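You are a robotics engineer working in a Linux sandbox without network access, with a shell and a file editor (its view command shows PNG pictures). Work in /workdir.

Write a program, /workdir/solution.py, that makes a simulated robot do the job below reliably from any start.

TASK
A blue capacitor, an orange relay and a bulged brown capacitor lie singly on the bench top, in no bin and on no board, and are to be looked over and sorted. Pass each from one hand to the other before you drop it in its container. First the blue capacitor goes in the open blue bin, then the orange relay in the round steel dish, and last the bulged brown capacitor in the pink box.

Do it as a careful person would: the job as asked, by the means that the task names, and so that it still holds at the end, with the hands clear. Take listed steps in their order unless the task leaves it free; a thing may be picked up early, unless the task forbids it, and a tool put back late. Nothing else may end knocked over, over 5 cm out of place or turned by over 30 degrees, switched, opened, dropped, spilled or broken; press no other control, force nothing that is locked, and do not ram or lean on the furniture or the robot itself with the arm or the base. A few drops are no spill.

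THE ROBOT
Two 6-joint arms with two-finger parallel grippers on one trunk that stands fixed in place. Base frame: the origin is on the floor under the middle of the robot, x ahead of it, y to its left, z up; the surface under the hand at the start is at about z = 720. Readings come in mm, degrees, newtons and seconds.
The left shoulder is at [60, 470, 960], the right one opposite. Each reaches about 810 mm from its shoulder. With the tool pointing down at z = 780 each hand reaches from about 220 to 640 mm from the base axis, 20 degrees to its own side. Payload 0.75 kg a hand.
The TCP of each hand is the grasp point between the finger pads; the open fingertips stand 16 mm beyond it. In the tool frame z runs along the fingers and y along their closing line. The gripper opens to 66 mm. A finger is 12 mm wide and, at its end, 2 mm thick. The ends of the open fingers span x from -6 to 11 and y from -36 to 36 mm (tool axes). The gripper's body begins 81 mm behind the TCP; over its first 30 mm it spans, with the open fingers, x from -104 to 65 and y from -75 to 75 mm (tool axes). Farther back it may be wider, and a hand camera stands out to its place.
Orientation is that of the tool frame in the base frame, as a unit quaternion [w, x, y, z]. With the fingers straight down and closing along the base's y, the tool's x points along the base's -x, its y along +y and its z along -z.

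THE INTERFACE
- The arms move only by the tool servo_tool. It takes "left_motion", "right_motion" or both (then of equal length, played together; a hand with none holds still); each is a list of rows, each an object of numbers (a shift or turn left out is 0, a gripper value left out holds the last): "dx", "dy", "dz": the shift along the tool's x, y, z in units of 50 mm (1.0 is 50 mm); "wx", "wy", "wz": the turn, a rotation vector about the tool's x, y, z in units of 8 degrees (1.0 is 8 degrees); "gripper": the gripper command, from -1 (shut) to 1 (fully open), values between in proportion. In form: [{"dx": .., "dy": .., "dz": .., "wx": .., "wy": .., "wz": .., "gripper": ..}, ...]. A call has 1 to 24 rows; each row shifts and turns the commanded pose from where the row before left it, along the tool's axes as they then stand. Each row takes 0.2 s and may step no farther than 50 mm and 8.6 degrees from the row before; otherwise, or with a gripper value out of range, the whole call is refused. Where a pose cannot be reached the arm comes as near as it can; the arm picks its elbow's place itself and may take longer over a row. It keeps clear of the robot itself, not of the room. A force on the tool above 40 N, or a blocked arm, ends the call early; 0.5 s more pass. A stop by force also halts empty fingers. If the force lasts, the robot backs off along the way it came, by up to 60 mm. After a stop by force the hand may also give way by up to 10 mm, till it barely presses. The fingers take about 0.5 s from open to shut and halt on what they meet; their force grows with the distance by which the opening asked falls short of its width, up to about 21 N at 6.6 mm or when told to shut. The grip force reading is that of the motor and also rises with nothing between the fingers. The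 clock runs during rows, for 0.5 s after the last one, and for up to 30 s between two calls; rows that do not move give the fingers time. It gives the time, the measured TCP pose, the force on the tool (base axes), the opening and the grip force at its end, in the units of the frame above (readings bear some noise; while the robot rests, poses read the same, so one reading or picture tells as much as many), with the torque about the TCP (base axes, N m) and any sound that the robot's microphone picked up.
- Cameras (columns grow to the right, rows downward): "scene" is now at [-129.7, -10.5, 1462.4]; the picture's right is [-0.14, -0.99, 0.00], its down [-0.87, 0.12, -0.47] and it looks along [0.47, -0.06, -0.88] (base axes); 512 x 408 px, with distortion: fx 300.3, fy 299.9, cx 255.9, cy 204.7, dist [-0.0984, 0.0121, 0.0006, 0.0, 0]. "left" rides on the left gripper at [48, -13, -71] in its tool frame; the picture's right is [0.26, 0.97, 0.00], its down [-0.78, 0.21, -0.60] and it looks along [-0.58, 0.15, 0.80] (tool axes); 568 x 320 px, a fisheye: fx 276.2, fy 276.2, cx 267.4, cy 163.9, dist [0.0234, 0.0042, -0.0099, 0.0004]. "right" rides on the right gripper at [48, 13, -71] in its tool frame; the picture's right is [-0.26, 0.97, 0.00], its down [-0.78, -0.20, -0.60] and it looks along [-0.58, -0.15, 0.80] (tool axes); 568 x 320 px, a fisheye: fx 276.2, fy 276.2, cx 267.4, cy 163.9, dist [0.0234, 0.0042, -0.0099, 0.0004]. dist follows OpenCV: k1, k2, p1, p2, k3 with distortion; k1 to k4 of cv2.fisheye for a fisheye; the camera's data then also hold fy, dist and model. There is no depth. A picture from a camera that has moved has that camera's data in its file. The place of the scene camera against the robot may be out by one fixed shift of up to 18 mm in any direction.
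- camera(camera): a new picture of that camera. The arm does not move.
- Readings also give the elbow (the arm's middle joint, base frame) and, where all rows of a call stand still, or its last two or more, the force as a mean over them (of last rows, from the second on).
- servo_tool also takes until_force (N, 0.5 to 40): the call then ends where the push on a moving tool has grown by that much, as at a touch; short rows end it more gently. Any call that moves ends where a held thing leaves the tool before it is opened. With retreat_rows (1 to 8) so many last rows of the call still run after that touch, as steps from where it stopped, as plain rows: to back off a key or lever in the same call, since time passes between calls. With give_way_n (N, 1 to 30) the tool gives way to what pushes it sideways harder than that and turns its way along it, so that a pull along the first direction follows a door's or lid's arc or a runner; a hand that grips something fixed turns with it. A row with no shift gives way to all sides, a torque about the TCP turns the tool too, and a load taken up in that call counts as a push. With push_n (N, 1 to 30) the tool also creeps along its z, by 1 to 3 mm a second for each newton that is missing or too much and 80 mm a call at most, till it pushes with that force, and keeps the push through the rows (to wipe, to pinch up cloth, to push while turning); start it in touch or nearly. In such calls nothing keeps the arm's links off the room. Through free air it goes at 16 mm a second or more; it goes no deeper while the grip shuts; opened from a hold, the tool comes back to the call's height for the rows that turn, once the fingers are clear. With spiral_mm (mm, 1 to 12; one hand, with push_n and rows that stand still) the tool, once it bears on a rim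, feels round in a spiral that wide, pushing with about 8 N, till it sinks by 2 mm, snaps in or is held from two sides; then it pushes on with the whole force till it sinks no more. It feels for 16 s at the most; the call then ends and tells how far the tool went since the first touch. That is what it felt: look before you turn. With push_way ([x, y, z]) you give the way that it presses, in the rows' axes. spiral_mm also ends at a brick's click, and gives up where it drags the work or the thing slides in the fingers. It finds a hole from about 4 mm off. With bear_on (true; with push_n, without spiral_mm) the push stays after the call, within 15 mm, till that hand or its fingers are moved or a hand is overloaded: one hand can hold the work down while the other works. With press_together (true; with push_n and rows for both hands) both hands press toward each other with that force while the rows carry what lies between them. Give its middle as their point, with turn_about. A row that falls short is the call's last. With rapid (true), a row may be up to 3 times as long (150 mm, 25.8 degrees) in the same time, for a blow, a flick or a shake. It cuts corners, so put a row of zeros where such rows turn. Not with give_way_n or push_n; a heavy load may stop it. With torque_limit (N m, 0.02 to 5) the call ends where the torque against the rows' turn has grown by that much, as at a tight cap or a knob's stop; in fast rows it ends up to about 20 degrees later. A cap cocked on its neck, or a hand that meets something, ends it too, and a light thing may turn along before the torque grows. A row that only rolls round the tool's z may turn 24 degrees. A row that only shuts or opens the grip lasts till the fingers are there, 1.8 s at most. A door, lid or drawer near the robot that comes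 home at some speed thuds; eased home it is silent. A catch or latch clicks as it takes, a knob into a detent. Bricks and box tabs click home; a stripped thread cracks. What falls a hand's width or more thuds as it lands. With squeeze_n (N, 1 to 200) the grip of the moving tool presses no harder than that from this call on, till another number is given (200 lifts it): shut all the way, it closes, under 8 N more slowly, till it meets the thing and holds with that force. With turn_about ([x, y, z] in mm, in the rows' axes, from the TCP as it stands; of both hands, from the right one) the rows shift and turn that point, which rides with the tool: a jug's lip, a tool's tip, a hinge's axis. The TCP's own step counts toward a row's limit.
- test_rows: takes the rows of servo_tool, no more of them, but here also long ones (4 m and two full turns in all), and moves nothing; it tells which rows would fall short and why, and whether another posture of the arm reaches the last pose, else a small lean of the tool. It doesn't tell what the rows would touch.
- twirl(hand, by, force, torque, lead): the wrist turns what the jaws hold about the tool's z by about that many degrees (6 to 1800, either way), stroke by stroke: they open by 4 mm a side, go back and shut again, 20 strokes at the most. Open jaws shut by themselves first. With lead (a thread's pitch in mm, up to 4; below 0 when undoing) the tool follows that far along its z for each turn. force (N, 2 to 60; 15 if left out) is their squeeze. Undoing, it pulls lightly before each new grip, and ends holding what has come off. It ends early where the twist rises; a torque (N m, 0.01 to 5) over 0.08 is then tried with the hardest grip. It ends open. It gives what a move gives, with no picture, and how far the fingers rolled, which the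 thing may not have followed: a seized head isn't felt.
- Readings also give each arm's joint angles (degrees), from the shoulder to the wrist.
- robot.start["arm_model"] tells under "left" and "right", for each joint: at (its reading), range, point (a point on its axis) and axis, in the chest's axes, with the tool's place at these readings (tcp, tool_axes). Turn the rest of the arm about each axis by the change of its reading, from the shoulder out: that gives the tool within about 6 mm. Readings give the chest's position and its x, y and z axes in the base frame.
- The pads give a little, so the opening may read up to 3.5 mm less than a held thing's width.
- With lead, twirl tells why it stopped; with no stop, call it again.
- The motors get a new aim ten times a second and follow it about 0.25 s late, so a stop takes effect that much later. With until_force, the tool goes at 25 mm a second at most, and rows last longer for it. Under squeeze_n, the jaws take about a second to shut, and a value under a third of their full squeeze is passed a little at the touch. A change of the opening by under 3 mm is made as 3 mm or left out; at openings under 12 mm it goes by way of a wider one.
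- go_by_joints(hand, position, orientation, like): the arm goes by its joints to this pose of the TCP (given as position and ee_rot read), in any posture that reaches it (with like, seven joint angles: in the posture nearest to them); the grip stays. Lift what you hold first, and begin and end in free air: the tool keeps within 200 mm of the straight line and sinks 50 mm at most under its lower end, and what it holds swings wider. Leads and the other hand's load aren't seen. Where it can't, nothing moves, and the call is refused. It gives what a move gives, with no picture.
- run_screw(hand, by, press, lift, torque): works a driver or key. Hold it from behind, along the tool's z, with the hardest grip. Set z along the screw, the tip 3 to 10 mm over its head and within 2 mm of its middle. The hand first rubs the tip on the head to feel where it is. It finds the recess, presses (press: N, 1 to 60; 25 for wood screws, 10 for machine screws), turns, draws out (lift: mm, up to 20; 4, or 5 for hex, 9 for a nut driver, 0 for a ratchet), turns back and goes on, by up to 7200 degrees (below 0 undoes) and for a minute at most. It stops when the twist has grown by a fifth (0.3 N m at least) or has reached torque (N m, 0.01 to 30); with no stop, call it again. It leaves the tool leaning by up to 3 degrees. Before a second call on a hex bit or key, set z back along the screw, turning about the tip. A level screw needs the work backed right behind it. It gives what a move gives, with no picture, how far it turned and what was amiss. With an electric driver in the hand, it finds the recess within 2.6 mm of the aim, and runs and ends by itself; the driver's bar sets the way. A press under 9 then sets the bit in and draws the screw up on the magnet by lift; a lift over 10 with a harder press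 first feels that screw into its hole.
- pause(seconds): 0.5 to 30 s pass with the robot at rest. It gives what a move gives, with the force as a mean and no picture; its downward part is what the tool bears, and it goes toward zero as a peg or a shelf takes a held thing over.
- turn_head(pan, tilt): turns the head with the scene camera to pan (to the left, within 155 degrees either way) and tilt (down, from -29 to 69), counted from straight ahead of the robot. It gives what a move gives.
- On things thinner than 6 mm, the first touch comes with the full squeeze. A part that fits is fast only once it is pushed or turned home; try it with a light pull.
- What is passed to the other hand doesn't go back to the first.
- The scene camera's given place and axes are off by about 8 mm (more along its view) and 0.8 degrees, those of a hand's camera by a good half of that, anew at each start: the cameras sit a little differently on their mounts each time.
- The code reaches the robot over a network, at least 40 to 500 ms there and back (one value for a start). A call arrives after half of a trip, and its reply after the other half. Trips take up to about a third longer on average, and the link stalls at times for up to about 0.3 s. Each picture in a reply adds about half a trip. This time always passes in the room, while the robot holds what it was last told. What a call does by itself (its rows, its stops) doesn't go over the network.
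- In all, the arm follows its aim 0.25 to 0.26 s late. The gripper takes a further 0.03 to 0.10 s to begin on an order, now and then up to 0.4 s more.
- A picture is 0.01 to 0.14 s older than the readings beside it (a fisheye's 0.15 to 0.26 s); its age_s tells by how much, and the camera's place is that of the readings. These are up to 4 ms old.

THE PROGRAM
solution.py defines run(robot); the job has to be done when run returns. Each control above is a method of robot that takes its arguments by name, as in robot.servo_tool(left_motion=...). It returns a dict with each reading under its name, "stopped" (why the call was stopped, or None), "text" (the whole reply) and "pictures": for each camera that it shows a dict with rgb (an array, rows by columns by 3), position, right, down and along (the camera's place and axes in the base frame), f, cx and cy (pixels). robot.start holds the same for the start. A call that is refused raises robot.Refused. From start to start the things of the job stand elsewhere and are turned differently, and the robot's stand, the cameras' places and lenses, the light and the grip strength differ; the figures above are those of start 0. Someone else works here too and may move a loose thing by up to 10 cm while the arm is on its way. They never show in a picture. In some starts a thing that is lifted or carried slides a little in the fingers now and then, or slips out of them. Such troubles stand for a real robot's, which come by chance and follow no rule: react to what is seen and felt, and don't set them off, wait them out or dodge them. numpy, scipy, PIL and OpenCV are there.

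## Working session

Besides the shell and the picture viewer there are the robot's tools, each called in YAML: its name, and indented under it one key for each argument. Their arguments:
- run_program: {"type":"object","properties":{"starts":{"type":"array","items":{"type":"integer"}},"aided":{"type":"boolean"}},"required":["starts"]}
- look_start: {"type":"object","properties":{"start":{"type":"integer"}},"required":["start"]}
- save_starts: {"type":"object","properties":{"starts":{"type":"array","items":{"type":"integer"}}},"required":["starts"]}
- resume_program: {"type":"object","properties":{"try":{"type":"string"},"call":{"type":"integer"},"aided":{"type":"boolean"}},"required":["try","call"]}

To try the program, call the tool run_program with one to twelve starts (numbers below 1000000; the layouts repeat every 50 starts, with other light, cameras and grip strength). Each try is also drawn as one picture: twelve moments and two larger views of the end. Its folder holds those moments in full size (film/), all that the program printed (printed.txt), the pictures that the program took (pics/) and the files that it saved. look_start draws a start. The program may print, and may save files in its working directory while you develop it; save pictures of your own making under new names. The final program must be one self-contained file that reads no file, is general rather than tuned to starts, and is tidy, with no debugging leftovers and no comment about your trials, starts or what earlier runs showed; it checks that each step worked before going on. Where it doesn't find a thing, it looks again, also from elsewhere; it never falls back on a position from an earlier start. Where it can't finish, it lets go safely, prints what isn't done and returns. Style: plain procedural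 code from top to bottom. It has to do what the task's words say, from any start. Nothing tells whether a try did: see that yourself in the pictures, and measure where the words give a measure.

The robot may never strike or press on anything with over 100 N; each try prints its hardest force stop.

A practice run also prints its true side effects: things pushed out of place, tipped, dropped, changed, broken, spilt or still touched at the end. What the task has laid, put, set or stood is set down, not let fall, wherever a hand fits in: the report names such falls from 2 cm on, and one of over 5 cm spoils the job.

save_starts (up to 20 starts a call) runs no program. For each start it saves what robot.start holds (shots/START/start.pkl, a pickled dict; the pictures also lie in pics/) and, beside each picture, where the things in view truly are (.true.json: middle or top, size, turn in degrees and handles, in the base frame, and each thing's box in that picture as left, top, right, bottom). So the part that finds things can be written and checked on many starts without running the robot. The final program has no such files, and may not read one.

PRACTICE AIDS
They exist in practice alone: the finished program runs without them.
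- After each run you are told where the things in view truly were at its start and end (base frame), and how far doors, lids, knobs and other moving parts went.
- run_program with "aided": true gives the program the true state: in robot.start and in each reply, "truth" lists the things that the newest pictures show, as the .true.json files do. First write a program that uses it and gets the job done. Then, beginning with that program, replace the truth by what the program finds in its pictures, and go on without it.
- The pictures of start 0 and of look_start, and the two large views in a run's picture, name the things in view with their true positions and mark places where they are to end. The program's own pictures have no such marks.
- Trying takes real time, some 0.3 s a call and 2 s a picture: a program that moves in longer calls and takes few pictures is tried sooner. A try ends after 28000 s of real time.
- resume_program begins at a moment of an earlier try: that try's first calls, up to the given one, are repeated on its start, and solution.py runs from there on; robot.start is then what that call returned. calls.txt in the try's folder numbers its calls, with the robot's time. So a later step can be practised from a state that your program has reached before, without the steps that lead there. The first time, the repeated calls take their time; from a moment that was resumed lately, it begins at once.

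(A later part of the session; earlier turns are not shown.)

View /workdir/tmp/a.png

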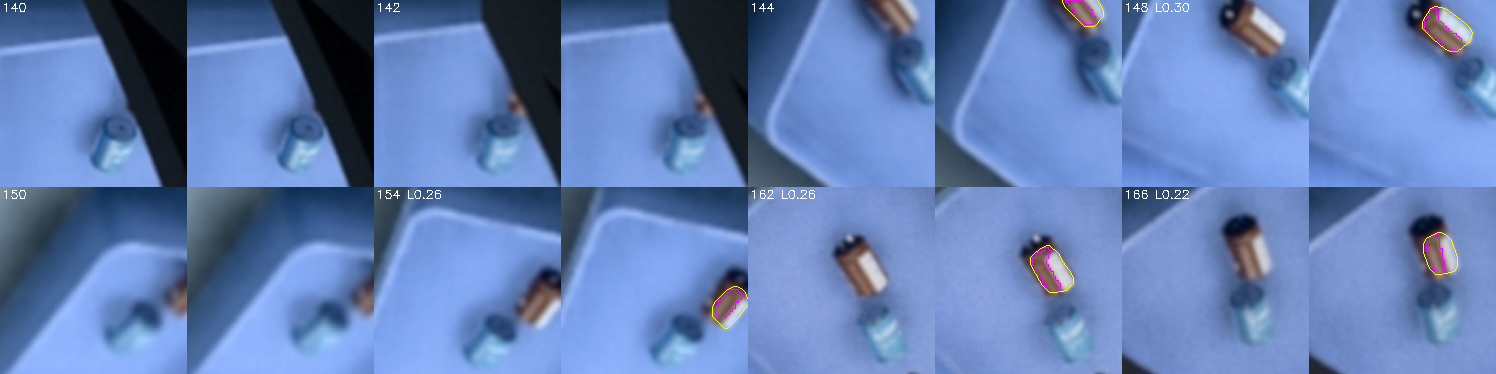

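```bash
cd /workdir; ls; wc -l src/*.py; cat build.sh; cat src/a_base.py
```

```text
__pycache__
build.sh
old
pics
runs
shots
solution.py
src
start0
tmp
  1137 src/_all.py
   261 src/a_base.py
   158 src/b_camera.py
   277 src/c_find.py
   441 src/d_job.py
    23 src/dbg.py
    58 src/z_debug.py
  2355 total
#!/bin/sh
cd /workdir
cat src/a_base.py src/b_camera.py src/c_find.py src/d_job.py > src/_all.py
if [ "$1" = debug ]; then cat src/_all.py src/z_debug.py > solution.py; else cp src/_all.py solution.py; fi
python -m py_compile solution.py
"""Sorts three parts into their containers, passing each from one hand to the other on the way.

Lengths are in mm and places in the base frame unless a comment says otherwise.
A pose is a place and a matrix whose columns are the axes.
"""
from itertools import product

import cv2
import numpy as np
from scipy.ndimage import map_coordinates
from scipy.optimize import least_squares
from scipy.spatial.transform import Rotation

JOBS = (("blue capacitor", "blue bin"), ("orange relay", "steel dish"), ("brown capacitor", "pink box"))

UP = np.array([0.0, 0.0, 1.0])
BENCH_Z, FLOOR_Z, RIM_Z = 720.0, 724.0, 770.0
TRAVEL_Z, PASSING_Z, SURVEY_Z = 825.0, 870.0, 935.0
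HOVER = 75.0                                     # the height over a part at which the hand lines up
MIDDLE = np.array([335.0, 0.0, BENCH_Z + 10])    # where both hands reach well
PLATFORM = (180.0, 833.0)                        # the front and the top of the robot's own base
WORK_AREA = np.array([[150.0, -480.0], [640.0, 480.0]])

HANDS = ("left", "right")
OTHER = {"left": "right", "right": "left"}
SIDE = {"left": 1.0, "right": -1.0}
UPPER_ARM, FOREARM, TOOL_LENGTH = 305.9, 300.0, 199.7
WIDE = 66.0
TIP = np.array([2.5, 0.0, 15.5])    # midway between the fingertips, in the tool frame

# For waist, lean, elbow bend, forearm roll, wrist pitch and tool roll: the range that is used,
# half the dead band that friction gives the joint, and how far it sags.
JOINT_RANGE = np.radians([[-130, 130], [-60, 79.5], [28, 150], [-165, 165], [12, 120], [-165, 165]])
JOINT_PLAY = np.radians([0.12, 0.95, 0.45, 0.10, 0.25, 0.15])
JOINT_SAG = np.radians([0.0, 1.3, 0.4, 0.0, 0.0, 0.0])

# A finger in the tool frame, y counted from its pad: the edges that its camera sees against
# the room, and its cross sections as z, least x, greatest x and thickness.
FINGER_EDGES = np.array([[[13.35, 10.96, -6.22], [8.81, 2.02, 15.56]],
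                         [[6.03, -0.07, 15.33], [1.55, -0.15, 15.16]],
                         [[-1.72, 0.11, 12.44], [-14.93, 3.75, -24.22]]])
FINGER_SECTIONS = np.array([[15.5, -1, 9, 2], [-6, -8.5, 13.5, 11], [-28, -17, 19, 21],
                            [-40, -20, 27, 28], [-55, -20, 32, 30], [-80, -22, 24, 32]])

state = {}


# ---------------------------------------------------------------- geometry

def unit(vector):
    vector = np.asarray(vector, float)
    return vector / np.linalg.norm(vector, axis=-1, keepdims=True)


def turn(rotvec):
    return Rotation.from_rotvec(rotvec).as_matrix()


def turn_between(start, end):
    """The rotation vector from one frame to another, in the first one's axes."""
    return Rotation.from_matrix(start.T @ end).as_rotvec()


def heading(angle):
    return np.array([np.cos(angle), np.sin(angle), 0.0])


def at_height(place, z):
    return np.array([place[0], place[1], z])


def apart(one, other):
    """The distance between two places as seen from above."""
    return np.linalg.norm(one[:2] - other[:2])


def circle(radius, count=32):
    angles = np.arange(count) * 2 * np.pi / count
    return radius * np.c_[np.cos(angles), np.sin(angles)]


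def rectangle(length, width):
    return np.array([[-1, -1], [1, -1], [1, 1], [-1, 1]]) * [length / 2, width / 2]


def tool_axes(along, closing):
    """The tool frame with its fingers along one direction, closing as near as can be along the other."""
    z = unit(along)
    y = unit(closing - z * (z @ closing))
    return np.column_stack([np.cross(y, z), y, z])


def facing(angle):
    """The tool frame that points down, with its camera looking toward this heading."""
    return tool_axes(-UP, heading(angle + np.pi / 2))


def finger_points(width, spacing=4.0):
    """Points on the corners and backs of each of the two fingers, in the tool frame."""
    z = np.arange(FINGER_SECTIONS[-1, 0], TIP[2] + spacing, spacing).clip(max=TIP[2])
    low, high, thick = (np.interp(z, FINGER_SECTIONS[::-1, 0], FINGER_SECTIONS[::-1, k]) for k in (1, 2, 3))
    corners = (low, 0 * z), (high, 0 * z), (low, thick), (high, thick), ((low + high) / 2, thick)
    finger = np.vstack([np.c_[x, y + width / 2, z] for x, y in corners])
    return np.array([finger, finger * [1, -1, 1]])


# ---------------------------------------------------------------- the arms

def tool_pose(hand):
    """Where the readings put the middle of the fingertips, and the tool's axes."""
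    reading = state["reading"]
    w, x, y, z = reading[hand + "_ee_rot"]
    axes = Rotation.from_quat([x, y, z, w]).as_matrix()
    return reading[hand + "_position"] + axes @ TIP, axes


def opening(hand):
    return state["reading"][hand + "_opening"]


def forward(hand, angles):
    upper = turn(angles[0] * UP) @ turn([0, angles[1], 0])
    fore = upper @ turn([0, angles[2], 0])
    axes = fore @ Rotation.from_euler("ZYZ", angles[3:]).as_matrix()
    wrist = state["shoulder"][hand] + UPPER_ARM * upper[:, 2] + FOREARM * fore[:, 2]
    return wrist + axes @ (TIP + TOOL_LENGTH * UP), axes


def posture(hand, tip, axes):
    """The joint angles, elbow up, that put the fingertips at this pose."""
    wrist = tip - axes @ (TIP + TOOL_LENGTH * UP) - state["shoulder"][hand]
    span = np.linalg.norm(wrist)
    bend = np.arccos(np.clip((span ** 2 - UPPER_ARM ** 2 - FOREARM ** 2) / (2 * UPPER_ARM * FOREARM), -1, 1))
    lean = np.arccos(wrist[2] / span) - np.arctan2(FOREARM * np.sin(bend), UPPER_ARM + FOREARM * np.cos(bend))
    waist = np.arctan2(wrist[1], wrist[0])
    fore = turn(waist * UP) @ turn([0, lean + bend, 0])
    return np.r_[waist, lean, bend, Rotation.from_matrix(fore.T @ axes).as_euler("ZYZ")]


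def reachable(hand, tip, axes, slack=0.0):
    angles = posture(hand, tip, axes)
    return bool(np.all((angles > JOINT_RANGE[:, 0] - slack) & (angles < JOINT_RANGE[:, 1] + slack)))


def leaning_outward(hand, place, swivel=0.0):
    """Tool frames over a place, with the camera on the shoulder's side: upright, then leaning ever farther out."""
    x, y, _ = place - state["shoulder"][hand]
    away = np.arctan2(y, x)
    return [turn(-lean * heading(away + np.pi / 2)) @ facing(away + swivel) for lean in np.radians(range(0, 43, 3))]


def route(hand, start, end, stride):
    """Poses along a straight line, turning the way the joints would, so that none runs into its stop."""
    first, last = posture(hand, *start), posture(hand, *end)
    count = int(max(1, np.ceil(np.linalg.norm(end[0] - start[0]) / stride)))
    while True:
        poses = [(start[0] + share * (end[0] - start[0]), forward(hand, first + share * (last - first))[1])
                 for share in np.linspace(0, 1, count + 1)]
        if max(np.linalg.norm(turn_between(a[1], b[1])) for a, b in zip(poses, poses[1:])) < np.radians(8):
            return poses
        count += 1


def row_between(start, end):
    shift = start[1].T @ (end[0] - end[1] @ TIP - start[0]) + TIP
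    values = np.r_[shift / 50, np.degrees(turn_between(start[1], end[1])) / 8]
    return dict(zip(("dx", "dy", "dz", "wx", "wy", "wz"), map(float, values)))


def servo(hand, rows):
    """Plays the rows; tells whether they ran to their end."""
    state["reading"] = state["robot"].servo_tool(**{hand + "_motion": rows})
    stopped = state["reading"]["stopped"]
    for each in HANDS:
        if stopped and (each == hand or each + " hand" in stopped):
            state["aim"][each] = tool_pose(each)
    return not stopped


def joint_lag(hand):
    """How far each joint rests from its command."""
    lag = posture(hand, *tool_pose(hand)) - posture(hand, *state["aim"][hand])
    return np.clip(lag, JOINT_SAG - np.radians(3), JOINT_SAG + np.radians(3))


def move(hand, tip, axes, stride=35.0):
    """One straight move, aimed beyond the goal by what sag and friction will hold each joint back."""
    if not reachable(hand, tip, axes, slack=np.radians(8)):
        return False
    before, goal = (posture(hand, *pose) for pose in route(hand, tool_pose(hand), (tip, axes), 40)[-2:])
    way = np.sign(goal - before) * (np.abs(goal - before) > np.radians(0.08))
    aim = forward(hand, goal - np.where(way != 0, state["sag"][hand] - way * JOINT_PLAY, joint_lag(hand)))
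    poses = route(hand, state["aim"][hand], aim, stride) + [aim]
    rows = [row_between(start, end) for start, end in zip(poses, poses[1:])]
    if not all(servo(hand, rows[first:first + 24]) for first in range(0, len(rows), 24)):
        return False
    state["aim"][hand] = aim
    sag = np.where(way != 0, joint_lag(hand) + way * JOINT_PLAY, state["sag"][hand])
    state["sag"][hand] = np.clip(sag, JOINT_SAG - np.radians(1.8), JOINT_SAG + np.radians(1.8))
    return True


def settle(hand, tip, axes, within=1.5, stride=35.0, tries=4):
    """Moves until the readings put the fingertips at the goal; fails if something holds them off it."""
    for _ in range(tries):
        if not move(hand, tip, axes, stride):
            return False
        if np.linalg.norm(tool_pose(hand)[0] - tip) < within:
            break
    return np.linalg.norm(tool_pose(hand)[0] - tip) < within + 4


def rise(hand):
    """Draws the hand back along its fingers until they are well above the containers."""
    tip, axes = tool_pose(hand)
    if tip[2] > TRAVEL_Z - 15:
        return True
    clear = tip + axes[:, 2] * (TRAVEL_Z - tip[2]) / min(axes[2, 2], -0.7)
    return move(hand, clear, axes, stride=20.0)


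def travel(hand, tip, axes):
    """Crosses over the containers to a pose above them."""
    if not rise(hand):
        return False
    if apart(tip, tool_pose(hand)[0]) > 40 and tip[2] < TRAVEL_Z - 15:
        above = tip + axes[:, 2] * (TRAVEL_Z - tip[2]) / axes[2, 2]
        return move(hand, above, axes) and move(hand, tip, axes)
    return move(hand, tip, axes)


def park_pose(hand):
    return np.array([300.0, 370 * SIDE[hand], SURVEY_Z]), facing(0)


def park(hand):
    """Takes the hand aside, the last of the way by its joints, which makes its command known exactly."""
    tip, axes = park_pose(hand)
    if np.linalg.norm(tool_pose(hand)[0] - tip) < 30:
        return
    travel(hand, tip, axes)
    aim = forward(hand, posture(hand, tip, axes) - JOINT_SAG)
    x, y, z, w = Rotation.from_matrix(aim[1]).as_quat().tolist()
    try:
        state["reading"] = state["robot"].go_by_joints(
            hand=hand, position=(aim[0] - aim[1] @ TIP).tolist(), orientation=[w, x, y, z])
    except state["robot"].Refused:
        return
    state["aim"][hand] = tool_pose(hand) if state["reading"]["stopped"] else aim
    state["sag"][hand] = JOINT_SAG.copy()


def grip(hand, width):
    """Sets the fingers' opening, a second time if a stop halted them."""
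    rows = [{"gripper": float(np.clip(2 * width / WIDE - 1, -1, 1))}]
    return servo(hand, rows) or servo(hand, rows)


def holding(hand):
    """Whether fingers that were told to shut are kept apart by a part."""
    return 9 < opening(hand) < 40
```

```bash
cd /workdir; cat src/b_camera.py src/c_find.py
```

```text
# ---------------------------------------------------------------- the hand cameras

def project(view, points):
    """The pixels at which a view shows these points."""
    x, y, z = np.moveaxis((points - view["eye"]) @ view["axes"], -1, 0)
    radius = np.hypot(x, y) + 1e-9
    angle = np.minimum(np.arctan2(radius, z), 1.4)
    scale = angle * np.polyval([*view["dist"][::-1], 1], angle ** 2) / radius
    return np.stack([view["cx"] + view["f"] * x * scale, view["cy"] + view["fy"] * y * scale], -1)


def on_level(view, pixel, z):
    """The place at this height that a pixel shows, or None if it looks too far up for that."""
    matrix = np.array([[view["f"], 0, view["cx"]], [0, view["fy"], view["cy"]], [0, 0, 1.0]])
    flat = cv2.fisheye.undistortPoints(np.reshape(pixel, (1, 1, 2)), matrix, np.array(view["dist"], float))
    line = unit(view["axes"] @ np.r_[flat[0, 0], 1])
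    return view["eye"] + line * (z - view["eye"][2]) / line[2] if line[2] < -0.55 else None


def sample(image, pixels, outside="nearest"):
    return map_coordinates(image.astype(np.float32, copy=False), [pixels[..., 1], pixels[..., 0]],
                           order=1, mode=outside)


def level_grid(low, high, cell, z):
    x, y = np.meshgrid(np.arange(low[0], high[0], cell), np.arange(low[1], high[1], cell))
    return np.stack([x, y, np.full_like(x, z)], -1)


def disc(diameter):
    size = int(diameter) // 2 * 2 + 1
    return cv2.getStructuringElement(cv2.MORPH_ELLIPSE, (size, size))


def camera_pose(picture):
    axes = np.column_stack([picture["right"], picture["down"], picture["along"]])
    return np.array(picture["position"], float), Rotation.from_matrix(axes).as_matrix()


def finger_outline(width, slide=0.0):
    """Points along the outline of both fingers in the tool frame, slid along it by a share of each edge."""
    points = []
    for side in (-1, 1):
        for (start, end), count in zip(FINGER_EDGES, (14, 5, 14)):
            edge = np.linspace(start, end, count) - side * slide * (end - start)
            points.append((edge + [0, width / 2, 0]) * [1, side, 1])
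    return np.vstack(points)


def measure_mount(hand, picture):
    """Finds where the camera truly sits on the hand, by fitting the outline of the dark fingers."""
    tip, axes = tool_pose(hand)
    eye, eye_axes = camera_pose(picture)
    given, given_axes = axes.T @ (eye - tip) + TIP, axes.T @ eye_axes
    points = finger_outline(opening(hand))

    def mount(change):
        return given + change[:3], turn(np.radians(change[3:])) @ given_axes

    def pixels(change, which=points):
        return project(dict(picture, eye=mount(change)[0], axes=mount(change)[1]), which)

    along = unit(pixels(np.zeros(6), finger_outline(opening(hand), 0.01)) - pixels(np.zeros(6)))
    outward = np.c_[along[:, 1], -along[:, 0]]
    light = cv2.GaussianBlur(picture["rgb"].max(2).astype(np.float32), (0, 0), 0.7)
    shifts = np.stack(np.meshgrid(*[np.arange(-16.0, 16.1)] * 3), -1).reshape(-1, 3)
    tried = pixels(np.zeros(6), points - shifts[:, None])
    level = np.log(light + 25)
    contrast = np.clip(sample(level, tried + 3 * outward) - sample(level, tried - 3 * outward), -1, 0.8)
    change = np.r_[shifts[contrast.mean(1).argmax()], 0, 0, 0]
    for reach in (5, 3, 2):
        edge, found = nearest_edges(-light, pixels(change), outward, reach, 14)
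        change = least_squares(
            lambda c: np.r_[((pixels(c) - edge) * outward).sum(1)[found], c * [0.05, 0.05, 0.05, 1, 1, 1]],
            change, loss="soft_l1", f_scale=0.5).x
    share = np.mean(found & (np.abs(((pixels(change) - edge) * outward).sum(1)) < 1))
    if share > state["mount"].get(hand, {"share": -1})["share"]:
        state["mount"][hand] = dict(share=share, pose=mount(change))


def nearest_edges(image, pixels, outward, reach, least):
    """Where the image falls off to its background on short lines through these pixels, and whether it does."""
    steps = np.arange(-reach, reach + 0.01, 0.25)
    way = outward[:, None]
    lines = pixels[:, None] + steps[:, None] * way
    fall = sample(image, lines - way) - sample(image, lines + way)
    best = (fall - 0.6 * np.maximum(sample(image, lines + 3 * way), 0)).argmax(1)
    each = np.arange(len(best))
    return lines[each, best], (fall[each, best] > least) & (best > 0) & (best < len(steps) - 1)


def measure_mat(view):
    """The commonest hue on the bench in front of the robot, which is that of the mat."""
    pixels = project(view, level_grid((280.0, -250.0), (500.0, 300.0), 10, BENCH_Z))
    pixels = pixels[sample(view["clear"], pixels, "constant") > 0.99]
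    hues = np.c_[sample(view["red"], pixels), sample(view["blue"], pixels)]
    alike = np.linalg.norm(hues[:, None] - hues, axis=-1) < 0.04
    return np.median(hues[alike[alike.sum(1).argmax()]], 0)


def in_the_way(hand):
    """Points round the stretches of the fingers and round the part that they hold, counted from the fingertips."""
    pieces = [finger[(finger[:, 2] > z - 26) & (finger[:, 2] < z + 4)] - TIP
              for finger in finger_points(opening(hand)) for z in (15, -8, -30, -55)]
    held = state["held"]
    if held and held["hand"] == hand:
        corners = np.array(list(product((-1, 1), repeat=3))) * (held["shape"]["size"] / 2 + 1.5)
        pieces.append(held["place"] + corners @ held["axes"].T)
    return pieces


def make_view(hand, picture):
    """Adds to a picture its camera's pose, where it is clear of the fingers, and its colours against the mat's."""
    tip, axes = tool_pose(hand)
    mount, mount_axes = state["mount"][hand]["pose"]
    view = dict(picture, eye=tip + axes @ (mount - TIP), axes=axes @ mount_axes)
    rgb = picture["rgb"].astype(np.float32)
    level = np.log(cv2.GaussianBlur(rgb, (0, 0), 1.0) + 4)
    fingers = np.zeros(rgb.shape[:2], np.uint8)
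    for points in in_the_way(hand):
        cv2.fillConvexPoly(fingers, cv2.convexHull(project(view, tip + points @ axes.T).astype(np.int32)), 1)
    view.update(red=level[..., 0] - level[..., 1], blue=level[..., 2] - level[..., 1],
                free=fingers == 0, clear=(fingers == 0) & (level.max(2) > np.log(45)))
    view["inner"] = cv2.erode(np.uint8(view["free"]), disc(7), borderValue=0) > 0
    if hand not in state["mat"]:
        state["mat"][hand] = measure_mat(view)
    red, blue = state["mat"][hand]
    view["red"] -= red
    view["blue"] -= blue
    view["mat"] = view["clear"] & (np.hypot(view["red"], view["blue"]) < 0.08)
    mat_levels = rgb[..., 1][view["mat"] & (rgb[..., 1] > 70)]
    brightness = np.median(mat_levels) if axes[2, 2] < -0.5 and len(mat_levels) > 5000 else 150.0
    view["light"] = cv2.GaussianBlur(rgb, (0, 0), 0.7) / np.float32(brightness * np.exp([red, 0, blue]))
    return view


def look(hand):
    picture = state["robot"].camera(camera=hand)["pictures"][hand]
    if hand not in state["mat"]:
        measure_mount(hand, picture)
    return make_view(hand, picture)


def coloured(view, name):
    """The pixels that have the hue of a thing; red and blue are log ratios to green, counted from the mat's."""
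    red, blue = view["red"], view["blue"]
    if name == "blue bin":
        return (blue + 0.75 * red > 0.1) & (blue > 0.1) & (red < 0.12)
    if name == "pink box":
        return (red > 0.27) & (blue > -0.12)
    if name == "steel dish":
        return (red - 0.5 * blue > 0.06) & (red < 0.27) & (blue > -0.2) & (blue < 0.04)
    if name == "blue capacitor":
        return (red < -0.13) & (blue + 0.75 * red < 0.08) & (view["light"][..., 2] > 0.35)
    least, yellowest = (0.33, 2.6) if name == "orange relay" else (0.2, 1.7)
    return (red > least) & (blue < -0.5 * least) & (blue > -yellowest * red)


# ---------------------------------------------------------------- finding the containers

# The rim, the turn after which it looks the same, and how much outer wall shows the container's
# own colour: the dish's only mirrors the mat.
CONTAINERS = {"blue bin": dict(rim=rectangle(210, 150), period=180, wall=50),
              "steel dish": dict(rim=circle(45.5), period=1, wall=0),
              "pink box": dict(rim=rectangle(100, 100), period=90, wall=50)}
CELL = 2.0


def rim_of(name, yaw):
    return CONTAINERS[name]["rim"] @ turn(yaw * UP)[:2, :2].T


def container_template(name, yaw, to_eye):
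    """Weights for a container's silhouette on the level of its rim, and against a band round it."""
    rim = rim_of(name, yaw)
    shrink = to_eye[2] / (to_eye[2] + CONTAINERS[name]["wall"])
    corners = np.vstack([rim, to_eye[:2] + (0.93 * rim - to_eye[:2]) * shrink]) / CELL
    half = int(np.abs(corners).max()) + 7
    inside = np.zeros((2 * half + 1, 2 * half + 1), np.uint8)
    cv2.fillConvexPoly(inside, cv2.convexHull(np.int32((corners + half) * 16)), 1, shift=4)
    band = cv2.dilate(inside, disc(11)) - inside
    return np.float32(inside / inside.sum() - band / band.sum()) / 2


def container_evidence(view, name):
    """From 1 where a pixel has a container's hue to -1 where it hasn't; shade, glare and parts tell little."""
    light = view["light"][..., 1]
    glare = light > 1.3 if name == "steel dish" else False
    telling = view["clear"] & ~(coloured(view, "blue capacitor") | coloured(view, "orange relay"))
    return telling * np.where(coloured(view, name), 1 - 1.2 * glare, -np.clip(2 * light - 0.7, 0.3, 1))


def find_container(view, name):
    """The best match for a container in a view, near where it was last seen, or None."""
    known = state["containers"].get(name)
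    low, high = WORK_AREA if known is None else known["place"][:2] + [[-130.0], [130.0]]
    grid = level_grid(low - 120, high + 120, CELL, RIM_Z)
    allowed = ((grid[..., :2] > low) & (grid[..., :2] < high)).all(-1)
    evidence = sample(container_evidence(view, name), project(view, grid), "constant")
    to_eye = (view["eye"][2] - RIM_Z) * UP
    evidence *= np.linalg.norm(grid - view["eye"], axis=-1) < 2 * to_eye[2]
    yaws = np.radians(np.arange(0, CONTAINERS[name]["period"], 15))
    for spread in (12, 6, 0):
        matches = []
        for yaw in yaws:
            scores = np.where(allowed, cv2.filter2D(evidence, -1, container_template(name, yaw, to_eye)), -1)
            matches.append((scores.max(), scores.argmax(), yaw))
        score, index, yaw = max(matches)
        place = grid.reshape(-1, 3)[index]
        to_eye = view["eye"] - place
        yaws = yaw + np.radians([-spread, -spread / 2, 0, spread / 2, spread] if len(yaws) > 1 else [0])
    seen = cv2.filter2D(np.abs(evidence), -1, np.abs(container_template(name, yaw, to_eye))).flat[index]
    least = 0.05 if known and apart(place, known["place"]) < 25 else 0.1
    if score < 0.2 or score * (score / seen - 0.5) < least:
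        return None
    return dict(place=place, yaw=yaw, score=score, seen=seen, doubt=0.08 * np.linalg.norm(to_eye) + 80 * max(0, 0.6 - seen))


def outside_rim(name, points):
    """How far points lie outside a container's rim as seen from above; less than zero inside it."""
    known = state["containers"][name]
    rim = rim_of(name, known["yaw"])
    middles = (rim + np.roll(rim, 1, 0)) / 2
    return ((points[..., :2] - known["place"][:2]) @ unit(middles).T - np.linalg.norm(middles, axis=1)).max(-1)


def container_at(place):
    return next((name for name in state["containers"] if outside_rim(name, place) < 0), None)


# ---------------------------------------------------------------- finding the parts

def solid(ring, length, order, size, period, bare_end=False):
    """A part's coloured body at rest: a prism whose length and ring lie along the axes in this order.

    Its size is that of the whole part, pins and all; it looks the same after turning by its period.
    """
    count = len(ring)
    low, high = (np.c_[np.full(count, end), ring][:, np.argsort(order)] for end in (-length / 2, length / 2))
    following = np.roll(np.arange(count), -1)
    edges, faces = [], []
    for k, n in enumerate(following):
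        edges += [(low[k], low[n]), (high[k], high[n]), (low[n], high[n])]
        faces += [(k, count), (k, count + 1), (k, n)]
    middles = np.vstack([(low + high + low[following] + high[following]) / 4, low.mean(0), high.mean(0)])
    return dict(size=np.array(size, float), period=period, edges=np.array(edges), faces=np.array(faces),
                middles=middles, coloured=np.r_[np.ones(count + 1, bool), not bare_end])


# The ways in which each part can rest, the likeliest first; and the mix of red, green and blue that
# is strong on it, with the range of that strength on the bench.
CAPACITOR = (solid(circle(8.9), 23.7, (0, 1, 2), (28, 18, 18), 180),
             solid(circle(8.9), 23.7, (2, 0, 1), (18, 18, 28), 1))
BULGED = (solid(circle(8.8), 22.5, (0, 1, 2), (28, 18, 18), 360, bare_end=True),)
RELAY = (solid(rectangle(29, 15), 19.4, (0, 1, 2), (24, 29, 15), 360, bare_end=True),
         solid(rectangle(29, 15), 19.4, (2, 1, 0), (15, 29, 24), 180),
         solid(rectangle(29, 15), 19.4, (0, 2, 1), (24, 15, 29), 360, bare_end=True))
PARTS = {"blue capacitor": dict(rests=CAPACITOR, mix=(-1, 1, 0), strength=(0.08, 1.0), striped=True),
         "orange relay": dict(rests=RELAY, mix=(1, 0, -1.24), strength=(0.6, 3.0), striped=False),
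         "brown capacitor": dict(rests=BULGED, mix=(1, 0, -1.24), strength=(0.1, 0.6), striped=True)}
WAYS = circle(1, 36)


def patches(view, name, distance, striped=False):
    """The patches with a part's hue, and with its white stripe if that is to count.

    Each has a convex outline, the directions in which a finger or the picture's edge cuts that short,
    the strength of its colour and an image that is about 1 on it.
    """
    strength = view["light"] @ np.float32(PARTS[name]["mix"])
    scale = view["f"] / distance
    seeds = np.where(coloured(view, name) & view["free"] & (strength > 0.06), strength, np.float32(0))
    seeds = cv2.morphologyEx(seeds, cv2.MORPH_OPEN, np.ones((2, 2)))
    seeds = np.uint8(seeds > 0.3 * cv2.dilate(seeds, np.ones((int(16 * scale) + 1,) * 2)))
    gap = disc((11 if PARTS[name]["striped"] else 2) * scale)
    count, labels, stats, _ = cv2.connectedComponentsWithStats(cv2.morphologyEx(seeds, cv2.MORPH_CLOSE, gap))
    for label in range(1, count):
        core = seeds * (labels == label)
        if not (25 < stats[label, cv2.CC_STAT_AREA] / scale ** 2 < 2000 and core.any()):
            continue
        level = np.percentile(strength[core > 0], 60)
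        image = np.clip(strength / level, -0.5, 1)
        near = cv2.dilate(core, disc(5))
        if striped:
            near = cv2.dilate(core, disc(18 * scale)) * ((near > 0) | (view["red"] < 0.22))
            pale = view["light"][..., 0] / np.percentile(view["light"][..., 0][near > 0], 60)
            image = np.maximum(image, np.clip((pale - 1.15) / 0.25, 0, 1)) * near
            image = cv2.morphologyEx(image, cv2.MORPH_CLOSE, disc(2 + 2 * scale))
        pieces = cv2.connectedComponents(near * view["free"] * (image > 0.35))[1]
        shares = np.bincount(pieces[core > 0], minlength=pieces.max() + 1) / core.sum()
        body = cv2.findNonZero(np.uint8((shares[pieces] > 0.08) & (pieces > 0)))
        if body is not None:
            hull = cv2.convexHull(body)[:, 0]
            farthest = hull[(hull @ WAYS.T).argmax(0)]
            cut = ~view["inner"][farthest[:, 1], farthest[:, 0]]
            if cut.mean() < 0.7:
                yield dict(hull=hull.astype(float), cut=cut, level=level, image=image)


def middle_of(patch):
    return (patch["hull"].min(0) + patch["hull"].max(0)) / 2


def changed(part, change):
    return dict(part, place=part["place"] + change[:3], axes=turn(np.radians(change[3:])) @ part["axes"])


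def part_pixels(view, part, points):
    return project(view, part["place"] + points @ part["axes"].T)


def bounding_edges(view, part):
    """The edges round the coloured faces that a view shows of a part, and the middle of the face inside each."""
    shape = part["shape"]
    eye = part["axes"].T @ (view["eye"] - part["place"])
    shown = (shape["coloured"] & (((eye - shape["middles"]) * shape["middles"]).sum(1) > 0))[shape["faces"]]
    bounding = shown.sum(1) == 1
    return shape["edges"][bounding], shape["middles"][shape["faces"][bounding][shown[bounding]]]


def hull_misfit(view, part, patch):
    """How much farther the part's colour should reach than a patch does, in each direction."""
    corners = bounding_edges(view, part)[0].reshape(-1, 3)
    pixels = part_pixels(view, part, np.vstack([corners, np.zeros(3)]))
    misfit = (pixels @ WAYS.T).max(0) - (patch["hull"] @ WAYS.T).max(0)
    return np.where(patch["cut"] & (misfit > 0), 0.25 * misfit, misfit)


def outline(view, part):
    """Points round a part's colour, in its own frame, and the way out in the picture at each."""
    points = []
    for (start, end), middle in zip(*bounding_edges(view, part)):
        count = max(1, round(np.linalg.norm(end - start) / 1.5))
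        for share in (np.arange(count) + 0.5) / count:
            point = start + share * (end - start)
            points.append((point, point + 0.01 * (end - start), point + 0.01 * (middle - point)))
    points = np.reshape(points, (-1, 3, 3))
    pixels, ahead, inside = np.moveaxis(part_pixels(view, part, points), 1, 0)
    outward = unit(ahead - pixels)[:, ::-1] * [1, -1]
    return points[:, 0], -outward * np.sign(((inside - pixels) * outward).sum(1))[:, None]


def fit_part(view, part, patch, doubt):
    """Moves a part onto a patch, then onto the edges there; doubt is how far it may be off (mm, degrees)."""
    doubt = np.array(doubt, float)
    change = least_squares(lambda c: np.r_[hull_misfit(view, changed(part, c), patch), 3 * c / doubt],
                           np.zeros(6), x_scale=doubt).x

    def pixels(c):
        return part_pixels(view, changed(part, c), points)

    for reach in (3, 2):
        points, outward = outline(view, changed(part, change))
        edge, found = nearest_edges(patch["image"], pixels(change), outward, reach, 0.12)
        change = least_squares(lambda c: np.r_[((pixels(c) - edge) * outward).sum(1)[found], 2 * c / doubt],
                               change, loss="cauchy", f_scale=0.35 * reach, x_scale=doubt).x
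    fitted = changed(part, change)
    close = found & (np.abs(((pixels(change) - edge) * outward).sum(1)) < 1.5)
    misfit = np.sqrt(np.mean(hull_misfit(view, fitted, patch) ** 2))
    return dict(fitted, share=close.sum() / max(1, len(close)),
                misfit=misfit * np.linalg.norm(fitted["place"] - view["eye"]) / view["f"])


def fit_resting(view, shape, patch, near, floor):
    """Fits a part that rests on a level in one way, near a place, at the turns that suit the patch."""
    sight_line = near - view["eye"]
    place = view["eye"] + sight_line * (floor + shape["size"][2] / 2 - view["eye"][2]) / sight_line[2]

    def width_misfit(part):
        misfit = hull_misfit(view, part, patch)
        return np.linalg.norm(misfit + np.roll(misfit, len(WAYS) // 2))

    turns = [dict(shape=shape, place=place, axes=turn(yaw * UP)) for yaw in np.radians(np.arange(0, shape["period"], 10))]
    height_doubt = 0.7 * min(1, 120 / np.linalg.norm(place - view["eye"])) ** 2
    best = min(turns, key=width_misfit)
    return [fit_part(view, dict(best, axes=turn(np.radians(flip) * UP) @ best["axes"]), patch,
                     (20, 20, height_doubt, 0.1, 0.1, 20)) for flip in range(0, shape["period"], 180)]


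def on_mat(view, place):
    """Whether the mat lies round a place, as it doesn't round the parts on a circuit board."""
    pixels = project(view, at_height(place, BENCH_Z) + np.c_[circle(30), np.zeros(32)])
    return sample(view["mat"], pixels, "constant").sum() > 0.4 * sample(view["clear"], pixels, "constant").sum()


def find_part(view, name):
    """The likeliest sight of a part that rests on the mat or in a container, or None."""
    least, most = PARTS[name]["strength"]
    sights = []
    for patch in patches(view, name, view["eye"][2] - BENCH_Z, PARTS[name]["striped"]):
        place = on_level(view, middle_of(patch), BENCH_Z + 9)
        if place is None or not least < patch["level"] < most:
            continue
        within = container_at(place)
        in_area = np.all((place[:2] > WORK_AREA[0]) & (place[:2] < WORK_AREA[1]))
        if not (name in state["lifted"] if within else in_area and on_mat(view, place)):
            continue
        for rank, shape in enumerate(PARTS[name]["rests"]):
            unlikely = 0.25 * (rank > 0) + apart(place, MIDDLE) / 600
            for sight in fit_resting(view, shape, patch, place, FLOOR_Z if within else BENCH_Z):
                quality = sight["share"] - sight["misfit"] / 4
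                if quality > (-0.2 if (name, within) in JOBS else 0.25) and abs(sight["place"][2] - place[2]) < 20:
                    sights.append(dict(sight, level=patch["level"], score=quality - unlikely))
    return max(sights, key=lambda sight: sight["score"], default=None)


def find_held(view, name, expected, doubt):
    """A part in the other hand, which may lie off its expected place by twice the doubt, or None."""
    distance = np.linalg.norm(expected["place"] - view["eye"])
    pixel = project(view, expected["place"])
    sights = [fit_part(view, expected, patch, (doubt, doubt, doubt, 5, 5, 5)) for patch in patches(view, name, distance)
              if np.linalg.norm(middle_of(patch) - pixel) < 2 * doubt * view["f"] / distance]
    sights = [sight for sight in sights
              if sight["misfit"] < 3.5 and np.linalg.norm(sight["place"] - expected["place"]) < 2 * doubt]
    return min(sights, key=lambda sight: sight["misfit"] + np.linalg.norm(sight["place"] - expected["place"]) / doubt,
               default=None)


def note_things(view):
    """Remembers all that a view shows, unless a better sight of it agrees; gives the names."""
    names = []
    for name in CONTAINERS:
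        sight, known = find_container(view, name), state["containers"].get(name)
        if sight:
            names.append(name)
            if not known or known["doubt"] > 0.7 * sight["doubt"] or apart(sight["place"], known["place"]) > sight["doubt"]:
                state["containers"][name] = sight
    for name in PARTS:
        sight = find_part(view, name)
        if sight:
            names.append(name)
            state["parts"][name] = sight
    return names
```

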